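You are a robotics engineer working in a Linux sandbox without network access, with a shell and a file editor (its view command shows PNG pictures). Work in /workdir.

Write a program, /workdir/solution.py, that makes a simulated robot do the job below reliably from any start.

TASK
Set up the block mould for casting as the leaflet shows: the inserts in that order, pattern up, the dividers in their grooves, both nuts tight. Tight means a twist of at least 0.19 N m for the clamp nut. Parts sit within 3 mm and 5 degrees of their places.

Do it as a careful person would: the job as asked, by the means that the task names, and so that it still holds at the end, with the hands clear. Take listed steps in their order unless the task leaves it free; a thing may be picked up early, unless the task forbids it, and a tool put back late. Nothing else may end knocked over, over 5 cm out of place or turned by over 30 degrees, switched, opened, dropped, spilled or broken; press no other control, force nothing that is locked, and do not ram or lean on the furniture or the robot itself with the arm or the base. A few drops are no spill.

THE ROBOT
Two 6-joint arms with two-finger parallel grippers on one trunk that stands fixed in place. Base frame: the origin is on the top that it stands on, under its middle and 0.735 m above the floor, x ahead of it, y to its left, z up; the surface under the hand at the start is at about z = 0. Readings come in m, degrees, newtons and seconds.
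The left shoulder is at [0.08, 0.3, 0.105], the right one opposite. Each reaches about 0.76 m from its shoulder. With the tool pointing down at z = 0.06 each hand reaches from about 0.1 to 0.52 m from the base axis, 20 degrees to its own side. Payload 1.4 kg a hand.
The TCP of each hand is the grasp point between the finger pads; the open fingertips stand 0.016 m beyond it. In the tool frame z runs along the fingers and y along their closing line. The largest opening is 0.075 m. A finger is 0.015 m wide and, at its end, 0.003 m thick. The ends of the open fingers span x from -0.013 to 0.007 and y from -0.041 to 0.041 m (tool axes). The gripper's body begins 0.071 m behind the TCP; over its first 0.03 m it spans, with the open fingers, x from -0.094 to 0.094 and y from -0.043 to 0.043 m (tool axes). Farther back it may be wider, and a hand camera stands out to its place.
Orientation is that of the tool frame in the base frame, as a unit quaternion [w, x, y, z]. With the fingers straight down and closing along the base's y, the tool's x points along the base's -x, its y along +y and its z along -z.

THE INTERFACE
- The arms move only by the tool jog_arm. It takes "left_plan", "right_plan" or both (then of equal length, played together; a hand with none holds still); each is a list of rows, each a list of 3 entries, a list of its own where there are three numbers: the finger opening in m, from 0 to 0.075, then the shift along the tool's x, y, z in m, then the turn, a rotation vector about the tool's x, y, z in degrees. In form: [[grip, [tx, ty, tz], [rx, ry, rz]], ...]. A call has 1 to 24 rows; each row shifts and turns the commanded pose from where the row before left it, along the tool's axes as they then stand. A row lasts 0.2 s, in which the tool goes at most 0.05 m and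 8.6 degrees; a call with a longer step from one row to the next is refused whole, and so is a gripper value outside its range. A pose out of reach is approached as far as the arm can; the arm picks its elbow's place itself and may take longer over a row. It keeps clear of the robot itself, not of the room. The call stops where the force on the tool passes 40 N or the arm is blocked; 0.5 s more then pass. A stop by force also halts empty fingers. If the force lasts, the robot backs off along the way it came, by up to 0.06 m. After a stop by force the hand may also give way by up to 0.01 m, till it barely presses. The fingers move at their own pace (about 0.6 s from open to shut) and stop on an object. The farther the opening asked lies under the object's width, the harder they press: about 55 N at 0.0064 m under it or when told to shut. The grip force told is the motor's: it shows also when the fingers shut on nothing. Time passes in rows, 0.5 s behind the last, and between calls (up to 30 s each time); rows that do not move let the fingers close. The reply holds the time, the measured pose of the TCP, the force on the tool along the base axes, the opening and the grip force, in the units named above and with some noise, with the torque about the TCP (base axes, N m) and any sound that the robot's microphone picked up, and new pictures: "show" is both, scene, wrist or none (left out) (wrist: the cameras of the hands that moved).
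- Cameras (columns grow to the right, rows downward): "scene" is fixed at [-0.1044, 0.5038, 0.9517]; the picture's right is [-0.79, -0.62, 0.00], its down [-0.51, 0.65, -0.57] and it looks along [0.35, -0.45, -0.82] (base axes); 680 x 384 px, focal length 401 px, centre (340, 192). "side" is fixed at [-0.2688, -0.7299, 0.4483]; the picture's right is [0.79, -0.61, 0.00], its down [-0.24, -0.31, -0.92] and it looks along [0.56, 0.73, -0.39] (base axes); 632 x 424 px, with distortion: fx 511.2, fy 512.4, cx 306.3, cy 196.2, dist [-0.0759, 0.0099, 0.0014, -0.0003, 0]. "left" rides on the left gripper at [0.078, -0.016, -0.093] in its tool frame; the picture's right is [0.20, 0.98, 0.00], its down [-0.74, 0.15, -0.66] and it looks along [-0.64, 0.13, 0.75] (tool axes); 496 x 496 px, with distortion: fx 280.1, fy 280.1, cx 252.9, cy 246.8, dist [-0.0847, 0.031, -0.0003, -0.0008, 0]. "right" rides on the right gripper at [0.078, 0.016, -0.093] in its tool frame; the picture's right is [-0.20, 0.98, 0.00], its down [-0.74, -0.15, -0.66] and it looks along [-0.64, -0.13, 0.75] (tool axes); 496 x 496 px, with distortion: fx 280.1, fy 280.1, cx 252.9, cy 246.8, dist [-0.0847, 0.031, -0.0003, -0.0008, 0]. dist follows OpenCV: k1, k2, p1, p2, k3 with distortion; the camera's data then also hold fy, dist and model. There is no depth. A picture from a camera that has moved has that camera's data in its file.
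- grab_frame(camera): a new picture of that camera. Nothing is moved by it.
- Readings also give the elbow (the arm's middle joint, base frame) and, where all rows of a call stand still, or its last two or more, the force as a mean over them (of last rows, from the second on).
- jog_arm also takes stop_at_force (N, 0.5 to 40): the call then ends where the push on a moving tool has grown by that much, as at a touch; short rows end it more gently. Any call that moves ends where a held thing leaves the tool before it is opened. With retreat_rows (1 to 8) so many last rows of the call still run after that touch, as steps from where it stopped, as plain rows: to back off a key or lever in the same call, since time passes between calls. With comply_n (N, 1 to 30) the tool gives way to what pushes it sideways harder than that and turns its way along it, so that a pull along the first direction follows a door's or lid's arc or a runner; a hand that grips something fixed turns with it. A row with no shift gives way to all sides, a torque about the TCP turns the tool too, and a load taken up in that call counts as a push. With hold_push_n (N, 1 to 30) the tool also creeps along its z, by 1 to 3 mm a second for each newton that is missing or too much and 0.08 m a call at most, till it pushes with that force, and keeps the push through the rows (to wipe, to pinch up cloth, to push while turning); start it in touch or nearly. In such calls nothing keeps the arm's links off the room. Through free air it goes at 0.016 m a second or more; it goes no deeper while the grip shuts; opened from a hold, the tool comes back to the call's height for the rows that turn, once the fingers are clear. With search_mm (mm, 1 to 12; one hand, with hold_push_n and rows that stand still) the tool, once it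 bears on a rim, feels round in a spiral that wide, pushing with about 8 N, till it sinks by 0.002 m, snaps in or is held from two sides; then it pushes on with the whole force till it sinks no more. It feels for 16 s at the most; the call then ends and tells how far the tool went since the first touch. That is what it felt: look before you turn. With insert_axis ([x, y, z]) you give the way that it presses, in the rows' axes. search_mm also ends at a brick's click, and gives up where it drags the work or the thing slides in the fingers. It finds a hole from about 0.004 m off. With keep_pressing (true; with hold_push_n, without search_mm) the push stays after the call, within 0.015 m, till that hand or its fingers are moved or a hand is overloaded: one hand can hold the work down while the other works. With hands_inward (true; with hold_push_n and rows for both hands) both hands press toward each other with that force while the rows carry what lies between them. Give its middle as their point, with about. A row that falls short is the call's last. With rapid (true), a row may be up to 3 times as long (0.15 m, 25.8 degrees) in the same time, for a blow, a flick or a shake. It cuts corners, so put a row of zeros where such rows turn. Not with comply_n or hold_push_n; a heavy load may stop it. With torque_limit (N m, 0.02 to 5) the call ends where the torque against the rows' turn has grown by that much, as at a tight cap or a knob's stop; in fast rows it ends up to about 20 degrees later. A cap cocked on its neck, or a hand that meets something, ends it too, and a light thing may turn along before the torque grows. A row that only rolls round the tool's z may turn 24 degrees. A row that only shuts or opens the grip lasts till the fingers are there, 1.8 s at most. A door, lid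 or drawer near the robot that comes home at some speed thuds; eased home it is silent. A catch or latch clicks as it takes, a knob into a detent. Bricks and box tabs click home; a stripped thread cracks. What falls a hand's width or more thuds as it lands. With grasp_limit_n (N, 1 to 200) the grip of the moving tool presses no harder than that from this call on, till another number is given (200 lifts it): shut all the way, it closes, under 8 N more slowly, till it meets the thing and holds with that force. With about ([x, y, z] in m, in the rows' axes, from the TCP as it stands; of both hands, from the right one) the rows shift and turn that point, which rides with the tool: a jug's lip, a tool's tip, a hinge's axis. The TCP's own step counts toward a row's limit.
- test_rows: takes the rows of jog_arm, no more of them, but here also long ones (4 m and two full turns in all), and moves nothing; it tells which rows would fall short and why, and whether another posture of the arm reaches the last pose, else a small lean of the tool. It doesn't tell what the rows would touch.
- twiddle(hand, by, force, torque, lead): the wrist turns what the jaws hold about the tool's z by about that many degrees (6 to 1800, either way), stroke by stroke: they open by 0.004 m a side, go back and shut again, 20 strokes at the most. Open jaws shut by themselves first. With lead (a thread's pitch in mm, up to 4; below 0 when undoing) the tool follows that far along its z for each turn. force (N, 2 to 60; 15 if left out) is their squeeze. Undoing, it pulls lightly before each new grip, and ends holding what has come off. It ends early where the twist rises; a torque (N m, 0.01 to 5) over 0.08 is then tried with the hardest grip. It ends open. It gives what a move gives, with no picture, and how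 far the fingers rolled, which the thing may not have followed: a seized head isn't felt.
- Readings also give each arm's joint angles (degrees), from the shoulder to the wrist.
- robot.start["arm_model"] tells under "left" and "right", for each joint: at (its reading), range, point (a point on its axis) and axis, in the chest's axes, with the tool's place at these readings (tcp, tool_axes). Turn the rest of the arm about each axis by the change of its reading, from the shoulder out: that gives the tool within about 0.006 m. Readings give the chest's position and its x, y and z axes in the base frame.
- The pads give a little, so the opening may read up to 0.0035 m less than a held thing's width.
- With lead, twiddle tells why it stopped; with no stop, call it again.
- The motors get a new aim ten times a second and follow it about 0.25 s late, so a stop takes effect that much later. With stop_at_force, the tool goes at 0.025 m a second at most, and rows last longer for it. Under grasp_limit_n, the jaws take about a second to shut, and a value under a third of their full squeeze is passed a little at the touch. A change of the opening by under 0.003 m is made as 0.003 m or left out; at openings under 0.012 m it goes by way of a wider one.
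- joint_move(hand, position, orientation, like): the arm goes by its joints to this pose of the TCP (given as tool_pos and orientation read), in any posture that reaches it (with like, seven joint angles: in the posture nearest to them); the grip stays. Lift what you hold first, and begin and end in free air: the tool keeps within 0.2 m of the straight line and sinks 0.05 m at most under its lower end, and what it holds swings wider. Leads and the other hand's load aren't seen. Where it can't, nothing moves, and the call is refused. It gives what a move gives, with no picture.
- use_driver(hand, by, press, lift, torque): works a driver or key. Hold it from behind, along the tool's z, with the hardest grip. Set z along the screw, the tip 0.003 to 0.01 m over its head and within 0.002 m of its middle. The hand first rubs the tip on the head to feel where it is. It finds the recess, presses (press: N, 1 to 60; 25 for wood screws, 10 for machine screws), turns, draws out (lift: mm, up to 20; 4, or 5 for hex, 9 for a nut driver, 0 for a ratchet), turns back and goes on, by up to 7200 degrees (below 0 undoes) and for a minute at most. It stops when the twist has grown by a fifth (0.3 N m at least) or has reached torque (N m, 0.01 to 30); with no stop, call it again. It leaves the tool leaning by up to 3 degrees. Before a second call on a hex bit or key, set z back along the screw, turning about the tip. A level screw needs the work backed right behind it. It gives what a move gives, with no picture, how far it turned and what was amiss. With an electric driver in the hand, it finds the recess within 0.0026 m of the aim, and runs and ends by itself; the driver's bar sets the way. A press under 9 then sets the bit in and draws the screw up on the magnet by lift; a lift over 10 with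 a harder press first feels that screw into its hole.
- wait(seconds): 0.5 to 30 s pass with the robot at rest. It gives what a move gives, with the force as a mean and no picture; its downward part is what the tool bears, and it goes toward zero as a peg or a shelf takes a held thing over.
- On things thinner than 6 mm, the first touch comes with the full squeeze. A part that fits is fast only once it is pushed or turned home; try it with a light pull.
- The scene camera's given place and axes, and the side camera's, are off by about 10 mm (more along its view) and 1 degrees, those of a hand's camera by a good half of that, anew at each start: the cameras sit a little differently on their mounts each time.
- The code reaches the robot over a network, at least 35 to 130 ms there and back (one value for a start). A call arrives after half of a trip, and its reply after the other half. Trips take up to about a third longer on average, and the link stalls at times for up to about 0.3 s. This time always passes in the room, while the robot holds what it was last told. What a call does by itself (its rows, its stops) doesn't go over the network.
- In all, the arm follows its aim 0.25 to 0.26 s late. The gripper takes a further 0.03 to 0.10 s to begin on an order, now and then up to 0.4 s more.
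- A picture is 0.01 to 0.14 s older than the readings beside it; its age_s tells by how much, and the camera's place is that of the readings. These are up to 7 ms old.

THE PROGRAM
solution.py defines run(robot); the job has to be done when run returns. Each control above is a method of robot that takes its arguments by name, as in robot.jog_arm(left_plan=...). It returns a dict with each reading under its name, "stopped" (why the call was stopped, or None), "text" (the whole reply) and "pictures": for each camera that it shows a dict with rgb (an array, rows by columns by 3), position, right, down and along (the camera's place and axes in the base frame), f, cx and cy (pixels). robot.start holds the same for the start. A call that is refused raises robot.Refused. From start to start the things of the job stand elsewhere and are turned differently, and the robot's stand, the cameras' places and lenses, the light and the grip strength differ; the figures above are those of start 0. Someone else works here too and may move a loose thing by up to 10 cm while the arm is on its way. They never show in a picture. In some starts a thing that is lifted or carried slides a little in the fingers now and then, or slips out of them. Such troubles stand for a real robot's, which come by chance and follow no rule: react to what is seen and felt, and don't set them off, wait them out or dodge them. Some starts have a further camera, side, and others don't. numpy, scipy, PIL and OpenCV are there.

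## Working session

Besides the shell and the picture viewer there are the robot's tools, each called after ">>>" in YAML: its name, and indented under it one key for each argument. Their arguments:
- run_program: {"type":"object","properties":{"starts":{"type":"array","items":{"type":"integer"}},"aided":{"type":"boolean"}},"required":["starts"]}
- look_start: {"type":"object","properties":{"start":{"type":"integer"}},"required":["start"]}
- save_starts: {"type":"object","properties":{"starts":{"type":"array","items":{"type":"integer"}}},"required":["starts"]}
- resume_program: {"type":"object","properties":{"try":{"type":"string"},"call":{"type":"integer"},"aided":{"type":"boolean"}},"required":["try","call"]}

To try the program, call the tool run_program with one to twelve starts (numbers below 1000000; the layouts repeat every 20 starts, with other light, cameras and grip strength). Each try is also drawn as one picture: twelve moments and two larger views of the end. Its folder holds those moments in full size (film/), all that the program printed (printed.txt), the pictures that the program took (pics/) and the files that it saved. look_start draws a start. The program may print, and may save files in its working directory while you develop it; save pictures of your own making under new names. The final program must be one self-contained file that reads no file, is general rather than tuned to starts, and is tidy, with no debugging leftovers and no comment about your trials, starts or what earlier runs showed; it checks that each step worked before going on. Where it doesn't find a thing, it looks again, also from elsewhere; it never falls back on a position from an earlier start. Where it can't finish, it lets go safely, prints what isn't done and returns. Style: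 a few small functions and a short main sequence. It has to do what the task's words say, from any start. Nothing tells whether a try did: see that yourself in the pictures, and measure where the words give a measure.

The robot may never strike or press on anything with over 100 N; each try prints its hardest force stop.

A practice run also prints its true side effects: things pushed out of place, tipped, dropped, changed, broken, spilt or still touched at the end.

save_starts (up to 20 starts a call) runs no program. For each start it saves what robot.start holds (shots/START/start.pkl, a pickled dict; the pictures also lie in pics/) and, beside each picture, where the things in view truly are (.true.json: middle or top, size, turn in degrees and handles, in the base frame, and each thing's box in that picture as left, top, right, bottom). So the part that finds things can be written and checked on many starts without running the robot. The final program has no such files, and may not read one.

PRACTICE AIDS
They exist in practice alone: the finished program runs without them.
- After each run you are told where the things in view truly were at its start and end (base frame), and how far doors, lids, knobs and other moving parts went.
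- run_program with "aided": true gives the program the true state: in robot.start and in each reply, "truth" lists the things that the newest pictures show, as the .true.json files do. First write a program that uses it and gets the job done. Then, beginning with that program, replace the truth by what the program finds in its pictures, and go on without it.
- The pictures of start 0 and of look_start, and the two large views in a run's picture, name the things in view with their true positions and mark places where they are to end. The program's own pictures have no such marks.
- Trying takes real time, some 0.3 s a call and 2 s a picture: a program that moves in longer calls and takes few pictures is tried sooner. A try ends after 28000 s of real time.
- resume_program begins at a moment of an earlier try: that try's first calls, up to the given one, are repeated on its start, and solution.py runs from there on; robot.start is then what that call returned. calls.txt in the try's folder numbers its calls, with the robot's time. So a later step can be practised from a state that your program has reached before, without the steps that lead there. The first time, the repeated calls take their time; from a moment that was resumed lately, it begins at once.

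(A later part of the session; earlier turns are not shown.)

```bash
cd /workdir && cat src/f_cell.py src/f_search.py
```

```text
# ---------------------------------------------------------------- the workplace

class Part:
    def __init__(self, kind, pose, fit=0.0):
        self.kind, self.pose, self.fit, self.placed = kind, pose, fit, False

    @property
    def shape(self):
        return self.kind.shape.at(self.pose)

    @property
    def middle(self):
        return (self.pose @ self.kind.middle)[:3, 3]


class Cell:
    """The two arms and all that is known of the things before them."""

    def __init__(self, robot):
        self.arms = [Arm(robot, side) for side in ("left", "right")]
        self.plate = self.board = self.working = self.hold = None
        self.parts, self.failures, self.phantoms, self.stands, self.upset = [], [], [], [], {}
        DEV.cell = self  #dev

    def spare(self, kind):
        return [part for part in self.parts if part.kind is kind and not part.placed]

    def missing(self, kind):
        return kind.count - sum(part.kind is kind for part in self.parts)

    def mould(self):
        return sum((part.shape for part in self.parts if part.placed), PLATE.at(self.plate))

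    def fixture(self):
        """What the cameras take their bearings from. Once work on the plate begins, it may shift on the board."""
        board = (SLAB + FITTINGS).at(self.board)
        return self.mould() + (board.bare() if any(part.placed for part in self.parts) else board)

    def loose(self, without=None):
        return sum((part.shape.bare() for part in self.parts if part is not without and not part.placed), Shape())

    def hiders(self, without=None):
        return self.fixture().bare() + self.loose(without)

    def furniture(self):
        """The table, the robot's mast and feet, and the space behind the board where the leaflet stands."""
        mast = np.mean([arm.stand - arm.foot for arm in self.arms], 0)
        shape = box((-300, 1000), (-900, 1100), (-50, 0), 500).bare() + drum(*mast / MM, (0, 300), 50).bare()
        for arm in self.arms:
            shape += drum(*arm.stand / MM, (0, 120), 36).bare()
        if self.plate is not None:
            corners = [(x, y, z) for x, z in ((222, -21), (345, 260), (500, 260), (500, -21)) for y in (-310, 230)]
            shape += solid(corners, 100).at(self.board)
        return shape

    def obstacles(self, without=None):
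        known = Shape() if self.plate is None else self.hiders(without)
        return self.furniture() + known

    def look(self, arm):
        """A picture; where it shows the mould well, the arm learns from it."""
        view = arm.picture()
        if self.plate is None or look_up(view.inside, view.pixels(carry(self.plate, PLATE.dots))).mean() < 0.3:
            return view
        for doubt in [spread(3, 3, 3, 1, 1, 1), spread(8, 8, 8, 2.5, 2.5, 2.5)][len(arm.sightings) < 3:]:
            match = Match(view, self.fixture(), arm.pose, doubt, self.loose())
            DEV.match(view, "fixture", match, self.fixture().at(match.motion), self.loose())  #dev
            if match.share > 0.5 and match.count > 80 and match.doubt[:3].max() < 1.5 * MM:
                view.move(inv(match.motion))
                arm.learn(view.camera)
                view.located = True
                break
        return view


def gap(shape, poses, obstacles):
    """The least distance between a shape at any of the poses and the obstacles."""
    least = 1.0
    reach = norm(shape.dots, axis=1).max() + 0.03
    for pose in np.reshape(poses, (-1, 4, 4)):
        near = obstacles.near(pose[:3, 3], reach)
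        least = min(least, near.distance(carry(pose, shape.dots)).min(), shape.distance(carry(inv(pose), near.dots)).min(initial=1))
    return least


# ---------------------------------------------------------------- travelling

def raised(arm, joints, body, height):
    """The joints for the hand lifted till all of it is above a height; it leans back where it has to."""
    pose = arm.pose_at(joints)
    swing = place_of(pose) @ turn("z", joints[0])
    leaned = swing @ turn("y", -np.arange(0, 45, 3)) @ inv(swing) @ pose
    rise = np.maximum(height - carry(leaned, body.dots)[..., 2].min(1), 0)
    options = arm.solve(shift(z=rise) @ leaned)
    return next((option for option in options if arm.margin(option) > 0), joints)


def travel(cell, arm, goal, held=None):
    """Moves to the joints, over the things on the board where the direct way is not clear."""
    if cell.working not in (None, arm):
        park(cell, cell.working)
    if cell.working is not arm:
        arm.command = None
    cell.working, body = arm, arm.body(max(arm.grip, arm.opening))
    if held:
        body += held.shape.bare().at(inv(arm.pose))
    obstacles, ways = cell.obstacles(held), []
    for height, drawn_in in ((-1, 0), (0.075, 0), (0.1, 0), (0.13, 0), (0.13, 25), (0.2, 25)):
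        ends = [raised(arm, joints, body, height) for joints in (arm.joints, goal)]
        middle = np.clip(np.mean(ends, 0) + np.multiply(drawn_in, [0, -1, 0.6, 0, 0, 0]), LOWEST, HIGHEST)
        count = int(np.abs(ends[1] - ends[0]).max() / 5) + 2
        path = np.r_[np.linspace(ends[0], middle, count), np.linspace(middle, ends[1], count)[1:]]
        ways.append((gap(body, arm.pose_at(path), obstacles), ends, middle))
        if ways[-1][0] > 14 * MM:
            break
    clearance, ends, middle = max(ways, key=lambda way: way[0])
    DEV.log("  travel", arm.side, len(ways), "clear %.0f" % (clearance * 1e3), goal)  #dev
    carried = inv(arm.pose) @ held.pose if held else None
    done = clearance > 2 * MM
    done = done and (np.allclose(ends[0], arm.joints, atol=0.1) or arm.glide(arm.pose_at(ends[0]), step=20 * MM))
    done = done and arm.follow([middle + arm.lag, ends[1] + arm.lag])
    done = done and (np.allclose(ends[1], goal, atol=0.1) or arm.glide(arm.pose_at(goal), step=15 * MM))
    if held:
        held.pose = arm.pose @ carried
    if not done:
        raise Trouble("the way is not clear")


def around(arm, swing, reach, height, yaw, pitch):
    """A hand pose by its bearing (outward is positive) and distance from the arm's foot."""
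    return shift(*arm.stand) @ turn("z", swing * arm.outward) @ shift(reach, 0, height) @ hand_down(yaw * arm.outward, pitch)


def park(cell, arm):
    arm.fix = np.eye(4)
    travel(cell, arm, arm.solve(around(arm, 50, 0.25, 0.2, 0, 15)))
    cell.working = None


def viewpoints(cell, arm, point, distance, yaws=(0, 30, -30, 60, -60, 90, -90)):
    """Reachable joints, the best first, from which the camera has a point in the free half of its picture."""
    bearing = yaw_of(point[:2] - arm.stand)
    body, obstacles = arm.body(WIDE_OPEN), cell.obstacles()
    for pitch, ahead in ((5, 22), (15, 22), (25, 25), (35, 28)):
        for yaw in yaws:
            hand = hand_down(bearing + yaw, pitch)
            eye = point - distance * (hand @ turn("y", -ahead))[:3, 2]
            pose = shift(*eye) @ hand @ inv(place_of(arm.plain_mount))
            if arm.margin(arm.solve(pose)) > 0 and gap(body, pose, obstacles) > 20 * MM:
                yield arm.solve(pose)


# ---------------------------------------------------------------- finding the mould and the loose parts

SURVEY = ([(swing, 0.34, 0.22, 0, 22) for swing in (-45, 0, 45)]
          + [(swing, 0.24, 0.16, -75, 10) for swing in (100, 60, 20, -20, -55)])
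OTHER_VIEWS = ([(swing, 0.3, 0.15, 0, 10) for swing in (70, 25, -20, -60)]
               + [(swing, 0.26, 0.15, 80, 10) for swing in (-85, -50, -10, 30, 70)])
FLOORS = np.r_[PLATE_TOP + np.array([48, 40, 14, 0]) * MM, BOARD_TOP, 0.0]


def patches(mask):
    """The pixels of each connected patch, the largest first."""
    count, labels = cv2.connectedComponents(cv2.morphologyEx(np.uint8(mask), cv2.MORPH_OPEN, np.ones((3, 3))))
    return sorted((np.argwhere(labels == label)[:, ::-1] for label in range(1, count)), key=len, reverse=True)


def plate_in(view, mould):
    """The pose of the mould's base plate, found by its orange strip, or None."""
    matches = []
    for pixels in patches(cv2.morphologyEx(view.tint(BROWN), cv2.MORPH_CLOSE, np.ones((5, 5))) * view.free)[:5]:
        middle, sides, yaw = cv2.minAreaRect(np.float32(view.points_at(pixels, PLATE_TOP)[:, :2]))
        if not (0.17 < max(sides) < 0.35 and min(sides) < 0.11 and norm(middle - view.eye[:2]) < 0.5):
            continue
        for side in np.array([0, 180]) + 90 * (sides[0] > sides[1]):
            guess = shift(*middle, PLATE_TOP) @ turn("z", yaw + side) @ shift(74 * MM - min(sides) / 2)
            for doubt in (spread(8, 8, 20, 3, 3, 3), spread(4, 4, 8, 1.5, 1.5, 1.5)):
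                match = Match(view, mould.at(guess), place_of(guess) @ inv(place_of(view.camera)) @ view.camera, doubt)
                guess = match.motion @ guess
            DEV.match(view, "plate", match, mould.at(guess), Shape())  #dev
            matches.append((match.share * min(1, match.count / 200), guess))
    fit, pose = max(matches, key=lambda entry: entry[0], default=(0, None))
    return pose if fit > 0.65 else None


def go_and_look(cell, arm, joints):
    """A picture from a posture, or None where the arm cannot get there."""
    try:
        if arm.margin(joints) < 0:
            return None
        arm.grip, arm.fix = WIDE_OPEN, np.eye(4)
        travel(cell, arm, joints)
    except Trouble:
        return None
    arm.mount_known = arm.mount_known or arm.find_mount()
    return cell.look(arm)


def views_of(cell, arm, point, ways):
    """For each distance and choice of yaws, the joints for the best view of a point."""
    for distance, yaws in ways:
        yield from itertools.islice(viewpoints(cell, arm, np.asarray(point), distance, yaws), 1)


def sight_plate(cell, arm):
    """Looks over the table till a picture shows the base plate."""
    aims, mould = ([], PLATE) if cell.plate is None else ([cell.plate[:3, 3]], cell.mould().at(inv(cell.plate)))
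    aims += [(x, y * arm.outward, 0) for x in (0.33, 0.45, 0.22) for y in (0.08, -0.08, 0.24)]
    for aim in aims:
        for joints in views_of(cell, arm, aim, [(0.33, (0, 20, -20)), (0.3, (40, -40))]):
            view = go_and_look(cell, arm, joints)
            seen = view and (cell.plate if view.located else plate_in(view, mould))
            if seen is not None:
                return view, seen
    raise Trouble("the mould base was not found")


def nearest_arm(cell, point):
    """The arm to look at a point with; the one at work is favoured."""
    return min(cell.arms, key=lambda arm: norm(point[:2] - arm.stand) - 0.15 * (arm is cell.working))


def level(pose):
    return shift(*pose[:2, 3], PLATE_TOP) @ turn("z", yaw_of(pose[:, 0]))


def find_mould_again(cell):
    """Follows the mould if it has been moved."""
    motion = level(sight_plate(cell, nearest_arm(cell, cell.plate[:3, 3]))[1]) @ inv(cell.plate)
    DEV.log("MOULD", to_step(inv(cell.plate) @ motion @ cell.plate) * U)  #dev
    cell.plate = motion @ cell.plate
    for part in cell.parts:
        part.pose = motion @ part.pose if part.placed else part.pose


def take_bearings(cell, arm):
    """Looks at the base plate from several sides to learn the arm's errors and the colour of grey."""
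    view, seen = sight_plate(cell, arm)
    if cell.plate is None:
        cell.board = cell.plate = level(seen)
    arm.sightings = []
    arm.learn(cell.plate @ inv(seen) @ view.camera)
    bare = carry(seen, np.array([(55, y, 0) for y in range(-110, 111, 10)]) * MM)
    arm.grey = arm.grey + np.clip(np.median(look_up(view.chroma, view.pixels(bare)), 0), -0.08, 0.08)
    ways = [(0.26, (0, 20, -20)), (0.24, (55, 35, 20)), (0.19, (0, 20, -20)), (0.24, (-55, -35, -20))]
    for joints in views_of(cell, arm, cell.plate[:3, 3], ways):
        go_and_look(cell, arm, joints)
    DEV.log("BEARINGS", arm.side, len(arm.sightings), arm.mount_known, arm.errors[:6], arm.errors[12:] * 1e3, arm.grey)  #dev


def guesses(view, kind, rests, tint, middle):
    """For each way the part can lie and each quarter turn, the pose that best fills a patch of its colour."""
    random = np.random.default_rng(0)
    soft = np.where(view.free, cv2.GaussianBlur(tint, None, 1.5), np.float32(0.45))
    dots = kind.shape.dots[random.permutation(len(kind.shape.dots))[:60]]
    found = []
    for rest, quarter in itertools.product(rests, QUARTERS):
        best = np.array([[*middle[:2], quarter]])
        for width in (1, 0.4, 0.15):
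            tries = np.resize(best, (400, 3)) + width * random.uniform(-1, 1, (400, 3)) * [kind.length / 3, kind.length / 3, 45]
            poses = shift(*tries.T[:2], middle[2]) @ turn("z", tries[:, 2]) @ rest
            score = look_up(soft, view.pixels(carry(poses, dots))).mean(1)
            best = tries[np.argsort(-score)[:5]]
        found.append((score.max(), poses[score.argmax()]))
    top = max(score for score, _ in found)
    return [pose for score, pose in found if score > max(0.4, top - 0.15)]


def right_way_round(cell, kind, pose):
    """A rail on its side looks the same from both ends; it is taken to point as it did before it fell."""
    if kind is RAIL and tilt_of(pose) > 45 and pose[:3, 1] @ cell.upset.get(kind.name, pose)[:3, 1] < 0:
        return pose @ kind.middle @ turn("x", 180) @ inv(kind.middle)
    return pose


def by_colour(cell, view, kind):
    """The loose parts of a kind that a picture shows, as (pose, fit)."""
    tint, alike = (view.tint(kind.colours), STRIP) if kind.colours else (view.pale(), PLATE)
    tint *= view.free & ~view.covered_by(carry(cell.plate, alike.dots[alike.dots[:, 2] < MM]), 3)
    hiders, size, rests = cell.fixture().bare(), np.sort(kind.size), kind.rests + kind.falls * (kind.name in cell.upset)
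    doubts = [(1.5, 1.5, 2.5)] if kind.length > 0.1 else [(2, 2, 10), (9, 9, 10)]
    for _ in range(6):
        for pixels in patches(tint)[:1]:
            spots = view.points_at(pixels.mean(0), FLOORS[:, None] + kind.middle[2, 3]) - kind.middle[2, 3] * UP
            spot, fits = next(iter(spots[hiders.distance(spots - MM * UP) < 0]), spots[-1]), []
            distance, before_leaflet = norm(spot - view.eye), (inv(cell.board) @ shift(*spot))[0, 3] < 0.24
            if len(pixels) * (distance / view.focal) ** 2 > 0.2 * size[0] * size[2] and distance < 0.5 and before_leaflet:
                fits = [measure(view, kind, pose, spread(3, 3, 3, *angles), hiders)
                        for pose, angles in zip(guesses(view, kind, rests, tint, spot), itertools.cycle(doubts))]
            pose, fit = max(fits, key=lambda entry: entry[1], default=(None, 0))
            if fit > 0.45 and (kind.colours or fit > 0.7 and not 8 < tilt_of(pose) < 70):
                tint[view.covered_by(carry(pose, kind.shape.dots), 3)] = 0
                yield right_way_round(cell, kind, pose), fit
            else:
                tint[tuple(pixels.T[::-1])] = 0


def in_rack(cell, view, kind):
    """The dividers that a picture shows in the slots of the rack or where one was set down, as (pose, fit)."""
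    slots = np.array([*cell.board @ shift(RACK_X * MM, np.multiply(RACK_Y, MM), -12 * MM), *cell.stands])
    for index, slot in enumerate(slots):
        if norm(slot[:3, 3] - view.eye) < 0.45 and look_up(view.free, view.pixels(carry(slot, kind.shape.dots))).mean() > 0.9:
            others = sum((kind.shape.bare().at(other) for other in np.delete(slots, index, 0)), cell.fixture().bare())
            yield measure(view, kind, slot, spread(5, 5, 2, 1, 1, 1.5), others)


def take_in(cell, view, kind):
    """Adds what a picture shows to the known parts; of two sightings of one part the better stays."""
    finders = [by_colour] if kind.colours else [in_rack] + [by_colour] * (kind.name in cell.upset)
    for pose, fit in itertools.chain(*(finder(cell, view, kind) for finder in finders)):
        seen = Part(kind, pose, fit - 0.5 * norm(pose[:3, 3] - view.eye))
        doubts = sum(norm(seen.middle - middle) < 25 * MM for other, middle in cell.phantoms if other == kind.name)
        least = 0.45 + 0.06 * doubts if kind.colours else 0.6 + 0.12 * doubts
        if fit < max(least, 0.72 + 0.06 * doubts if cell.mould().distance(seen.middle) < 10 * MM else 0):
            continue
        same = [part for part in cell.parts if part.kind is kind and part.shape.distance(seen.middle) < 14 * MM]
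        DEV.log("  seen v%d" % view.n, kind.name, "%.2f %.2f" % (fit, seen.fit), "tilt %.0f" % tilt_of(pose), len(same), DEV.true(seen))  #dev
        if all(not part.placed and part.fit < seen.fit for part in same):
            cell.parts = [part for part in cell.parts if part not in same] + [seen]
    for part in sorted(cell.spare(kind), key=lambda part: part.fit)[:max(0, -cell.missing(kind))]:
        cell.parts.remove(part)


def survey(cell, arm, kinds, stops):
    for joints in stops:
        view = go_and_look(cell, arm, joints)
        for kind in kinds if view else ():
            take_in(cell, view, kind)


def search(cell, kind, near=None):
    """Looks for the missing parts of a kind: round a point first, then everywhere."""
    arms, stops = cell.arms, []
    if near is not None:
        arm, ways = nearest_arm(cell, near), [(0.26, (0, 25, -25)), (0.26, (60, 40, 80)), (0.26, (-60, -40, -80))]
        arms, stops = sorted(arms, key=lambda other: other is not arm), [(arm, joints) for joints in views_of(cell, arm, near, ways)]
    for arm in arms:
        postures = [arm.solve(around(arm, *stop)) for stop in SURVEY + OTHER_VIEWS]
        if near is not None:
            postures.sort(key=lambda joints: norm(carry(arm.pose_at(joints), np.array([[-0.02, 0, 0.17]])) - near))
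        stops += [(arm, joints) for joints in postures]
    for arm, joints in stops:
        if cell.missing(kind):
            survey(cell, arm, [kind], [joints])
    if not cell.spare(kind) and cell.phantoms:
        cell.phantoms = []
        search(cell, kind, near)
    if not cell.spare(kind):
        raise Trouble("no %s was found" % kind.name)


def find_again(cell, part):
    cell.parts = [other for other in cell.parts if other is not part]
    cell.upset[part.kind.name] = part.pose
    search(cell, part.kind, part.middle)
```

```bash
cd /workdir && cat src/g_plan.py src/h_act.py
```

```text
# ---------------------------------------------------------------- choosing a grasp

ROOM_TO_GRASP, ROOM_TO_RELEASE = 18 * MM, 2.5 * MM
DETOUR, SAME_GRASP = 12, spread(25, 25, 25, 20, 20, 20)
Move = collections.namedtuple("Move", "arm grasp target direct")
BULGES = np.array([(x, y, z) for x, z in ((-94, -60), (100, -100)) for y in (-40, 40)]) * MM


def grounded(cell, part):
    """The measured pose of a part, raised out of the table and the board where it has sunk in."""
    poses = shift(z=np.arange(16) * MM) @ part.pose
    depths = (cell.furniture() + SLAB.at(cell.board)).distance(carry(poses, part.kind.shape.dots)).min(1)
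    return poses[np.argmax(depths > -MM)]


def strain(arm, poses, lift):
    """How hard hand poses, and the way straight up from them, are on the arm; infinite out of reach."""
    margin = np.minimum(arm.margin(arm.solve(poses)), arm.margin(arm.solve(shift(z=lift) @ poses)))
    off_the_floor = carry(poses, BULGES)[..., 2].min(-1) > 4 * MM
    return np.where((margin > 3) & off_the_floor, 6 / np.maximum(margin, 3), np.inf)


def crowding(arm, pose, opening, obstacles, least=0.3 * MM):
    """How near the hand comes to things at a pose and on the way down to it; infinite where it would touch."""
    room = gap(arm.body(min(opening, WIDE_OPEN)), shift(z=np.array([0, 12, 30]) * MM) @ pose, obstacles)
    return np.inf if room < least else 3 * max(0.0, 1 - room / (7 * MM)) + 2 * max(0.0, -room / MM)


def taking(cell, kind, poses, wanted=True):
    """The cost of grasping a part at poses, by arm and grasp; infinite for those that are not wanted."""
    wanted = np.broadcast_to(wanted, (len(cell.arms), len(kind.grasps)))
    costs = np.full(poses.shape[:-2] + wanted.shape, np.inf)
    for a, arm in enumerate(cell.arms):
        costs[..., a, wanted[a]] = strain(arm, poses[..., None, :, :] @ kind.grasps[wanted[a]], 40 * MM)
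    return costs


def seating(cell, kind, goal):
    """The cost of holding a part at its goal, by twin of the goal, arm and grasp."""
    hands, awkward = goal @ kind.twins[:, None] @ kind.grasps, np.where(kind.awkward < TOO_AWKWARD, kind.awkward, np.inf)
    return np.stack([strain(arm, hands, kind.sink + 14 * MM) + awkward for arm in cell.arms], -2)


def mishaps(cell, arm, hand):
    """What it costs that a hand pose is close to the robot's body, or like one that failed before."""
    failed = sum(side == arm.side and norm(to_step(inv(other) @ hand) / SAME_GRASP) < 1 for side, other in cell.failures)
    return 4 * failed + (0 if arm.gets_to(hand, 6 * MM) else 4 if arm.gets_to(hand, -3 * MM) else np.inf)


def best_move(cell, part, costs, targets, least=0.3 * MM):
    """Of the cheapest carries (by target, arm and grasp), the one that also leaves the hand most room."""
    kind, best = part.kind, (np.inf, None, None, None)
    at_start, at_end, picks, tries = cell.obstacles(), cell.obstacles(part), {}, 0
    for t, a, g in zip(*np.unravel_index(np.argsort(costs, axis=None), costs.shape)):
        if costs[t, a, g] + 0.7 >= best[0] or tries > 400:
            break
        arm, grasp, width = cell.arms[a], kind.grasps[g], kind.width(kind.grasps[g])
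        if (a, g) not in picks:
            picks[a, g] = max(crowding(arm, part.pose @ grasp, width + ROOM_TO_GRASP, at_start, least),
                              crowding(arm, part.pose @ grasp, width, at_end, least))
            picks[a, g] += mishaps(cell, arm, part.pose @ grasp) if costs[t, a, g] + picks[a, g] < best[0] else 0
        cost = costs[t, a, g] + picks[a, g]
        if cost < best[0]:
            cost, tries = cost + crowding(arm, targets[t] @ grasp, width + ROOM_TO_RELEASE, at_end), tries + 1
        if cost < best[0] and arm.gets_to(targets[t] @ grasp, 6 * MM):
            best = cost, arm, grasp, targets[t]
    return best


def direct_move(cell, part, goal):
    return best_move(cell, part, taking(cell, part.kind, part.pose) + seating(cell, part.kind, goal), goal @ part.kind.twins)


def detour(cell, part, goal=None, away_from=None, least=0.3 * MM):
    """The best carry to a free place on the board from which a goal can be reached. A fallen part is righted."""
    kind, taken = part.kind, cell.loose(part) + PLATE.at(cell.plate) + FITTINGS.at(cell.board)
    first, costs, targets = taking(cell, kind, part.pose), [], []
    last = np.broadcast_to(kind.awkward, first.shape) if goal is None else seating(cell, kind, goal).min(0)
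    for x, y, yaw in itertools.product(range(-120, 161, 40), range(-360, 361, 60), range(0, 360, 30)):
        spot = cell.board @ shift(x * MM, y * MM, -12 * MM) @ turn("z", yaw)
        footprint = carry(spot, carry(kind.rests[0], kind.shape.dots[::3]) * [1, 1, 0])
        on_board = SLAB.distance(carry(inv(cell.board), footprint) - 4 * MM * UP).max() < 0
        out_of_the_way = away_from is None or norm(footprint - away_from.middle, axis=1).min() > 0.16
        if on_board and out_of_the_way and taken.distance(footprint + 4 * MM * UP).min() > 22 * MM:
            onward = (taking(cell, kind, spot @ kind.rests[0], last < np.inf) + last).min()
            for lean in kind.rightings if tilt_of(part.pose) > 30 else (0,):
                targets.append(spot @ kind.leaning(lean))
                there = taking(cell, kind, targets[-1], first < np.inf)
                costs.append(first + there + kind.awkward / 2 + onward + DETOUR * (abs(lean) == 90))
    return best_move(cell, part, np.reshape(costs, (-1,) + first.shape), targets, least)


def plans(cell, parts, goal):
    """What can be done, the best first: seat a part, move it, move its nearest neighbour away, or squeeze past that."""
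    askew = [part for part in parts if part.kind is not NUT and tilt_of(part.pose) > 7]
    yield from ((part, True, direct_move(cell, part, goal)) for part in parts if part not in askew)
    yield from ((part, False, detour(cell, part, goal)) for part in parts)
    yield from ((part, True, direct_move(cell, part, goal)) for part in askew)
    for part in parts:
        others = [other for other in cell.parts if other is not part and not other.placed]
        other = min(others, key=lambda other: norm(other.shape.dots - part.middle, axis=1).min(), default=None)
        if other and norm(other.shape.dots - part.middle, axis=1).min() < 0.12:
            other.pose = grounded(cell, other)
            yield other, False, detour(cell, other, away_from=part)
    yield from ((part, False, detour(cell, part, goal, least=-7 * MM)) for part in parts)


def choose(cell, kind, goals):
    """A part and a move for the first of the goals; if possible, such that the other parts fit the other goals."""
    parts = cell.spare(kind)
    for part in parts:
        part.pose = grounded(cell, part)
    costs = [[min(DETOUR, (taking(cell, kind, part.pose) + seating(cell, kind, goal)).min()) for part in parts]
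             for goal in goals[:len(parts)]]
    parts.insert(0, parts.pop(linear_sum_assignment(costs)[1][0]))
    for part, direct, (_, arm, grasp, target) in plans(cell, parts, goals[0]):
        if arm:
            return part, Move(arm, grasp, target, direct)
    return parts[0], None


# ---------------------------------------------------------------- a part in the hand

THREAD_BEGINS = 6.5 * MM
TIPS = np.array([[0, -0.02, 0.016], [0, 0.02, 0.016]])


class Hold:
    """A part between the fingers. The pads leave it free only to slide along them and to pivot."""

    def __init__(self, cell, arm, part, grasp):
        self.cell, self.arm, self.part, self.width, self.tries = cell, arm, part, part.kind.width(grasp), 0
        lean = np.degrees(np.arcsin(grasp[2, 1])) if abs(grasp[2, 1]) < 0.7 else 0
        self.grasp = grasp @ FINGERTIP @ turn("x", lean) @ inv(FINGERTIP)
        self.in_hand = self.squared(inv(arm.pose) @ part.pose)
        self.expected, self.origin = [self.in_hand], (arm.joints, self.in_hand)

    def squared(self, in_hand):
        return from_step(to_step(in_hand @ self.grasp) * [1, 0, 1, 0, 1, 0]) @ inv(self.grasp)

    @property
    def pose(self):
        self.part.pose = self.arm.pose @ self.in_hand
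        return self.part.pose

    def hand_for(self, poses):
        return poses @ inv(self.in_hand)

    @property
    def firm(self):
        return self.arm.grip == 0 and -4.5 * MM < self.arm.opening - self.width < 2 * MM

    def check(self, moved=True):
        if not self.firm:
            raise Trouble("the %s is not in the fingers" % self.part.kind.name)
        if not moved:
            raise Trouble("the arm was stopped")

    def look(self):
        self.part.pose = self.pose
        return self.cell.look(self.arm)

    def glance(self, touched=False):
        """Measures where the part is, in the hand and against the mould. That it has slid takes a clearly better fit."""
        arm, kind, squash, view = self.arm, self.part.kind, np.eye(4), self.look()
        if kind in INSERTS:
            closing = self.in_hand[1, :3]
            squash[:3, :3] += ((arm.opening + 0.7 * MM) / self.width - 1) * np.outer(closing, closing)
        starts = [(in_hand, 1.2, 4 if touched else 1.2) for in_hand in self.expected] + [(self.expected[-1], 5, 7)]
        fits = [measure(view, kind, arm.pose @ in_hand @ squash, spread(slide, 0.25, slide * 0.7, 0.3, pivot, 0.3),
                        self.cell.hiders(self.part), arm.pose @ PADS) for in_hand, slide, pivot in starts]
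        best = np.argmax([fit * 0.9 ** index for index, (_, fit) in enumerate(fits)])
        self.in_hand = inv(arm.pose) @ fits[best][0] @ inv(squash)
        if best or touched:
            self.expected[min(best, 1):] = [self.squared(self.in_hand)]
        self.pose  #dev
        DEV.log("   held fit %.2f %.2f" % (fits[best][1], fits[-1][1]), "v%d" % view.n, "b%d/%d" % (best, len(fits)), int(view.located), to_step(self.in_hand @ self.grasp) * U, DEV.true(self.part))  #dev
        return view

    def carry_to(self, pose):
        self.part.pose = self.pose
        travel(self.cell, self.arm, self.arm.reach(self.hand_for(pose)), self.part)
        self.check()

    def align(self, pose, tolerance, look):
        """Brings the part, by eye, to a pose in free air."""
        dots = self.part.kind.shape.dots
        for _ in range(4):
            if not look().located and not look().located:
                raise Trouble("the mould is not where it was")
            points, hand = carry(self.in_hand, dots[dots[:, 2] < MM]), self.hand_for(pose)
            miss = self.arm.miss(hand, points, 0.3)
            DEV.log("  off", to_step(inv(pose) @ self.pose) * U, miss * 1e3)  #dev
            if miss < 1.3 * tolerance:
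                break
            if miss > 3 * MM:
                self.arm.glide(hand)
            self.arm.settle(hand, points, tolerance, 2, 0.3)
            self.check()

    def height(self, target):
        return (inv(target) @ self.pose)[2, 3]

    def work_down(self, target, sway, until=0.0, slack=4 * MM, pushes=1):
        """Sways the part down till so many short pushes find it resting near a height. False where it sticks above that."""
        stuck = 0
        while stuck < 4:
            before = self.height(target)
            push = (6 + 3 * stuck) * MM
            ends = shift(z=np.array([before, before - push])) @ self.hand_for(target)
            self.check(self.arm.shimmy(ends, shift(z=before) @ target, sway * (1 + 0.4 * stuck), push / 7.5))
            after = self.height(target)
            DEV.log("   down", stuck, to_step(inv(target) @ self.pose) * U, self.arm.reply[self.arm.side + "_contact_force"])  #dev
            stuck = stuck + 1 if before - after < 2 * MM else 0
            if after < until - slack or stuck >= pushes and after < until + slack:
                return True
        return False

    def let_go(self):
        arm = self.arm
        arm.relax()
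        self.part.pose = self.pose
        arm.set_grip(self.width + (5 if self.part.kind in INSERTS else 12) * MM)
        arm.rise(35 * MM)

    def tip_over(self):
        """Draws the fingers off a rail that leans on one edge, so that it drops onto its foot."""
        arm = self.arm
        arm.relax()
        self.part.pose = self.pose
        arm.set_grip(self.width + 5 * MM)
        arm.glide(arm.pose @ shift(z=-28 * MM), step=2 * MM)
        arm.rise(35 * MM)

    def set_down(self, target):
        thin, over = self.width < 10 * MM, shift(z=22 * MM) @ target
        self.carry_to(over)
        self.arm.settle(self.hand_for(over), TIPS, (1 if thin else 4) * MM, 3, 0.3)
        self.work_down(target, spread(0, 1.2 * thin, 0, 0, 0, 0), until=-2 * MM)
        if self.part.kind is RAIL and self.width > RAIL.size[0] and tilt_of(target) < 45:
            self.tip_over()
        else:
            self.let_go()

    def put_back(self):
        self.set_down(self.arm.pose_at(self.origin[0]) @ self.origin[1])


def remeasure(view, part, doubts, hiders):
    pose, fit = max((measure(view, part.kind, part.pose, doubt, hiders) for doubt in doubts), key=lambda entry: entry[1])
    return at_best_depth(view, NUT, pose, hiders) if part.kind is NUT else (pose, fit)


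def inspect(cell, arm, part, close):
    """Measures a part from above, or once more from close by. False if it lies quite otherwise than was thought."""
    kind, view, before = part.kind, cell.look(arm), part.pose
    tilt = 0.7 if kind.length > 0.055 else 5
    doubts = [spread(2, 2, 1.5, tilt / 2, tilt / 2, 1)] if close else [spread(s, s, 2.5, tilt, tilt, 2.5) for s in (3, 8)]
    pose, fit = remeasure(view, part, doubts, cell.hiders(part))
    rivals = [entry for entry in (by_colour(cell, view, kind) if kind.colours and not close else ())
              if kind.shape.at(entry[0]).distance(part.middle) < 12 * MM]
    rival, rival_fit = max(rivals, key=lambda entry: entry[1], default=(None, 0))
    DEV.log("  %s v%d fit %.2f" % ("pick" if close else "inspect", view.n, fit), np.array([entry[1] for entry in rivals]), "tilt %.0f" % tilt_of(pose), (to_step(inv(part.pose) @ pose) * U).round(), DEV.true(Part(kind, pose)))  #dev
    if max(fit, rival_fit) < (0.35 if kind is NUT else 0.5):
        raise Trouble("the %s is not where it was" % kind.name)
    flatter = rivals and tilt_of(rival) < tilt_of(pose) - 8
    part.pose = pose if fit > rival_fit - (0 if flatter else 0.06) else rival
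    return part.pose is pose and not turned_round(before, pose)


def pick(cell, arm, part, grasp):
    """Takes a part and lifts it. None if a close look calls for another grasp."""
    kind = part.kind

    def above(clearance):
        hand = part.pose @ grasp
        return shift(z=part.shape.dots[:, 2].max() + clearance - (hand @ FINGERTIP)[2, 3]) @ hand

    arm.grip, arm.fix = min(kind.width(grasp) + ROOM_TO_GRASP, WIDE_OPEN), np.eye(4)
    travel(cell, arm, arm.reach(above(26 * MM)))
    if not inspect(cell, arm, part, close=False):
        return None
    arm.glide(above(8 * MM))
    arm.settle(above(8 * MM), TIPS, 4.5 * MM, 2)
    if not inspect(cell, arm, part, close=True):
        return None
    target = part.pose @ grasp
    if arm.miss(above(8 * MM), TIPS, 0) > 3 * MM:
        arm.glide(above(8 * MM))
    if arm.glide(target):
        arm.settle(target, TIPS, 1.8 * MM, 2)
    if 4 * MM < arm.miss(target, TIPS) < 8 * MM:
        arm.settle(target, TIPS, 3 * MM, 2)
    if arm.miss(target, TIPS) > 5 * MM:
        raise Trouble("the fingers met something")
    hold = cell.hold = Hold(cell, arm, part, grasp)
    arm.set_grip(0.0, grasp_limit_n=kind.squeeze)
    DEV.log("  closed %.1f" % (arm.opening * 1e3), arm.reply[arm.side + "_gripper_force"], to_step(hold.in_hand @ grasp) * U)  #dev
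    hold.check()
    hold.check(arm.rise(25 * MM))
    hold.glance()
    return hold


# ---------------------------------------------------------------- seating the parts

NUDGES = shift(*np.transpose([(0, 0), (-1.7, 0), (0, -1.7), (0, 1.7), (1.7, 0), (-3, 0)]) * MM)  # the aims, try by try


def tipped(corner, x, y, z, about_x, about_y):
    """A part tipped about a bottom corner, so that this is lowest, and shifted; all in millimetres and degrees."""
    pivot = shift(*np.multiply(corner, MM))
    return pivot @ shift(x * MM, y * MM, z * MM) @ turn("y", about_y) @ turn("x", -about_x) @ inv(pivot)


def seat_insert(hold, goal, target):
    """Dips one corner into the pocket, slides it against both walls and lays the insert flat."""
    stages = (-2, 9, 3.5), (-2, 0, 3.5), (4, -1, 3.5), (4, -3, 0), (1, -5 - hold.tries, 0)
    over, *way = (goal @ tipped((24.5, 24.5, 0), aside, aside, z, tilt, tilt) @ inv(goal) @ target for aside, z, tilt in stages)
    hold.align(over, 1.3 * MM, hold.glance)
    hold.check(hold.arm.glide(*hold.hand_for(np.array(way)), step=2 * MM))
    hold.glance(touched=True)
    return hold.height(target) < 2.2 * MM


def seat_on_posts(hold, goal, target):
    """Threads a rail or a bar on its stud and posts. A rail is kept outward, clear of the inserts."""
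    sink, sway = hold.part.kind.sink, spread(1.3, 1.3, 0, 0, 0, 0.6)
    aim, outward = NUDGES[hold.tries] @ target, shift(2.5 * MM) @ turn("y", -1.2) if hold.part.kind is RAIL else SAME
    hold.align(shift(z=sink + 6 * MM) @ aim, 1 * MM, hold.glance)
    return hold.work_down(aim, sway, until=sink - 12 * MM) and hold.work_down(target @ outward, spread(0.7, 0.7, 0, 0, 0.4, 0.3))


def seat_divider(hold, goal, target):
    """Dips the corner next to the camera between the rails, sways it into its groove and tips the other end in."""
    near = goal if (inv(goal) @ hold.hand_for(target))[0, 0] > 0 else goal @ HALF_TURN
    over, dipped, slid, level, sunk = (near @ tipped((30, 0, 0), x, 0, z, 0, tilt) @ inv(near) @ target
                                       for x, z, tilt in ((-7, 46, 9), (-5, 32, 9), (4, 32, 9), (3.5, 31, 0), (2, 26, 0)))
    hold.align(over, 1 * MM, hold.glance)
    corner, arm = near @ shift(30 * MM, 0, 40 * MM), hold.arm
    sway = spread(0, 2.3 + 0.6 * hold.tries, 0, 0, 0, 0)
    hold.check(arm.shimmy(hold.hand_for(np.array([over, dipped])), corner, sway, 1 * MM))
    DEV.log("   dipped", to_step(inv(dipped @ shift(30 * MM * np.sign((inv(near) @ target)[0, 0]))) @ hold.pose @ shift(30 * MM * np.sign((inv(near) @ target)[0, 0]))) * U, arm.reply[arm.side + "_contact_force"])  #dev
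    hold.check(arm.shimmy(hold.hand_for(np.array([dipped, slid])), corner, sway, 0.4 * MM))
    DEV.log("   slid", to_step(inv(slid @ shift(30 * MM * np.sign((inv(near) @ target)[0, 0]))) @ hold.pose @ shift(30 * MM * np.sign((inv(near) @ target)[0, 0]))) * U, arm.reply[arm.side + "_contact_force"])  #dev
    hold.check(arm.shimmy(hold.hand_for(np.array([slid, level, sunk])), corner, spread(0, 1, 0, 0, 0, 1.5 + 0.5 * hold.tries), 0.8 * MM))
    hold.glance(touched=True)
    DEV.log("  sunk", DEV.true(hold.part, target))  #dev
    return hold.height(target) < 36 * MM and hold.work_down(target, spread(0.5, 1, 0, 0, 0.5, 0.5))


def feel_stud(hold, target):
    """Sets the nut's rim on the stud to learn how far from the camera it is held. Returns the line of sight."""
    closing = hold.hand_for(target)[:3, 1]
    aside = shift(*6 * MM * closing) @ target
    hold.align(shift(z=NUT.sink + 6 * MM) @ aside, 1.3 * MM, hold.glance)
    hold.work_down(aside, np.zeros(6), until=10 * MM, slack=9 * MM, pushes=2)
    eye = hold.look().eye
    sight = (hold.pose @ NUT.middle)[:3, 3] - eye
    sight = (sight - closing * (sight @ closing)) / norm(sight)
    higher = NUT.sink - hold.height(target)
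    farther = np.clip(higher * sight[2] / (sight[2] ** 2 + 0.1), -7 * MM, 7 * MM)
    hold.in_hand = inv(hold.arm.pose) @ shift(*farther * sight[:2], higher) @ hold.pose
    hold.pose; DEV.log("  felt %.1f %.1f" % (higher * 1e3, farther * 1e3), sight, DEV.true(hold.part))  #dev
    return sight


def seat_nut(hold, goal, target):
    """Slips the nut over the end of its stud, as far as the thread begins."""
    sight = feel_stud(hold, target)[:2]
    aim = shift(*sight / norm(sight) * (0, -1.5, 1.5, 0, -3, 3)[hold.tries] * MM) @ target
    over = shift(z=NUT.sink + 4 * MM) @ aim
    hold.check(hold.arm.glide(shift(z=4 * MM) @ hold.arm.pose, hold.hand_for(over), step=3 * MM))
    hold.align(over, 0.8 * MM, hold.look)
    hold.work_down(aim, spread(0.8, 0.8, 0, 0, 0, 0), until=THREAD_BEGINS, slack=2.5 * MM)
    hold.look()
    hold.pose; DEV.log("  nut", to_step(inv(place_of(target)) @ hold.pose)[:3] * 1e3, DEV.true(hold.part), DEV.true(hold.part, target))  #dev
    return hold.height(target) < THREAD_BEGINS + 2.7 * MM and norm((hold.pose - target)[:2, 3]) < 4.5 * MM


def seat(hold, goal, target):
    kind = hold.part.kind
    method = {RAIL: seat_on_posts, BAR: seat_on_posts, DIVIDER: seat_divider, NUT: seat_nut}.get(kind, seat_insert)
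    over = shift(z=kind.sink + 13 * MM) @ target
    hold.carry_to(over)
    for hold.tries in range(len(NUDGES)):
        if method(hold, goal, target):
            return hold.let_go()
        DEV.log("RETRY", kind.name, DEV.true(hold.part, target))  #dev
        hold.check(hold.arm.glide(hold.hand_for(over), step=5 * MM))
        hold.glance(touched=True)
    raise Trouble("the %s does not go in" % kind.name)


def confirm(cell, arm, part, target, least=0.35):
    """Looks whether a part that was let go sits in its place."""
    kind, view, hiders = part.kind, cell.look(arm), cell.hiders(part)
    target = shift(z=THREAD_BEGINS) @ target if kind is NUT else target
    level, level_fit = measure(view, kind, target, spread(0.6, 0.6, 0.3, 0.05, 0.05, 0.4), hiders)
    part.pose, fit = measure(view, kind, target, spread(1, 1, 2 + kind.sink / MM / 8, 2, 2, 1), hiders)
    proud = carry(inv(target) @ part.pose, kind.shape.dots)[:, 2] - kind.shape.dots[:, 2]
    DEV.log("RESULT", kind.name, "v%d %.2f %.2f proud %.1f" % (view.n, level_fit, fit, proud.max() * 1e3), to_step(inv(target) @ part.pose) * U, DEV.true(part, target))  #dev
    if max(fit, level_fit) < least or turned_round(target, level):
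        raise Trouble("the %s is not in its place" % kind.name)
    part.placed = proud.max() < (1.6 if kind in INSERTS else 7) * MM or level_fit > fit - 0.02
    if part.placed and not (kind is NUT and fit > level_fit + 0.05):
        part.pose = level if kind in (RAIL, BAR) else target
```

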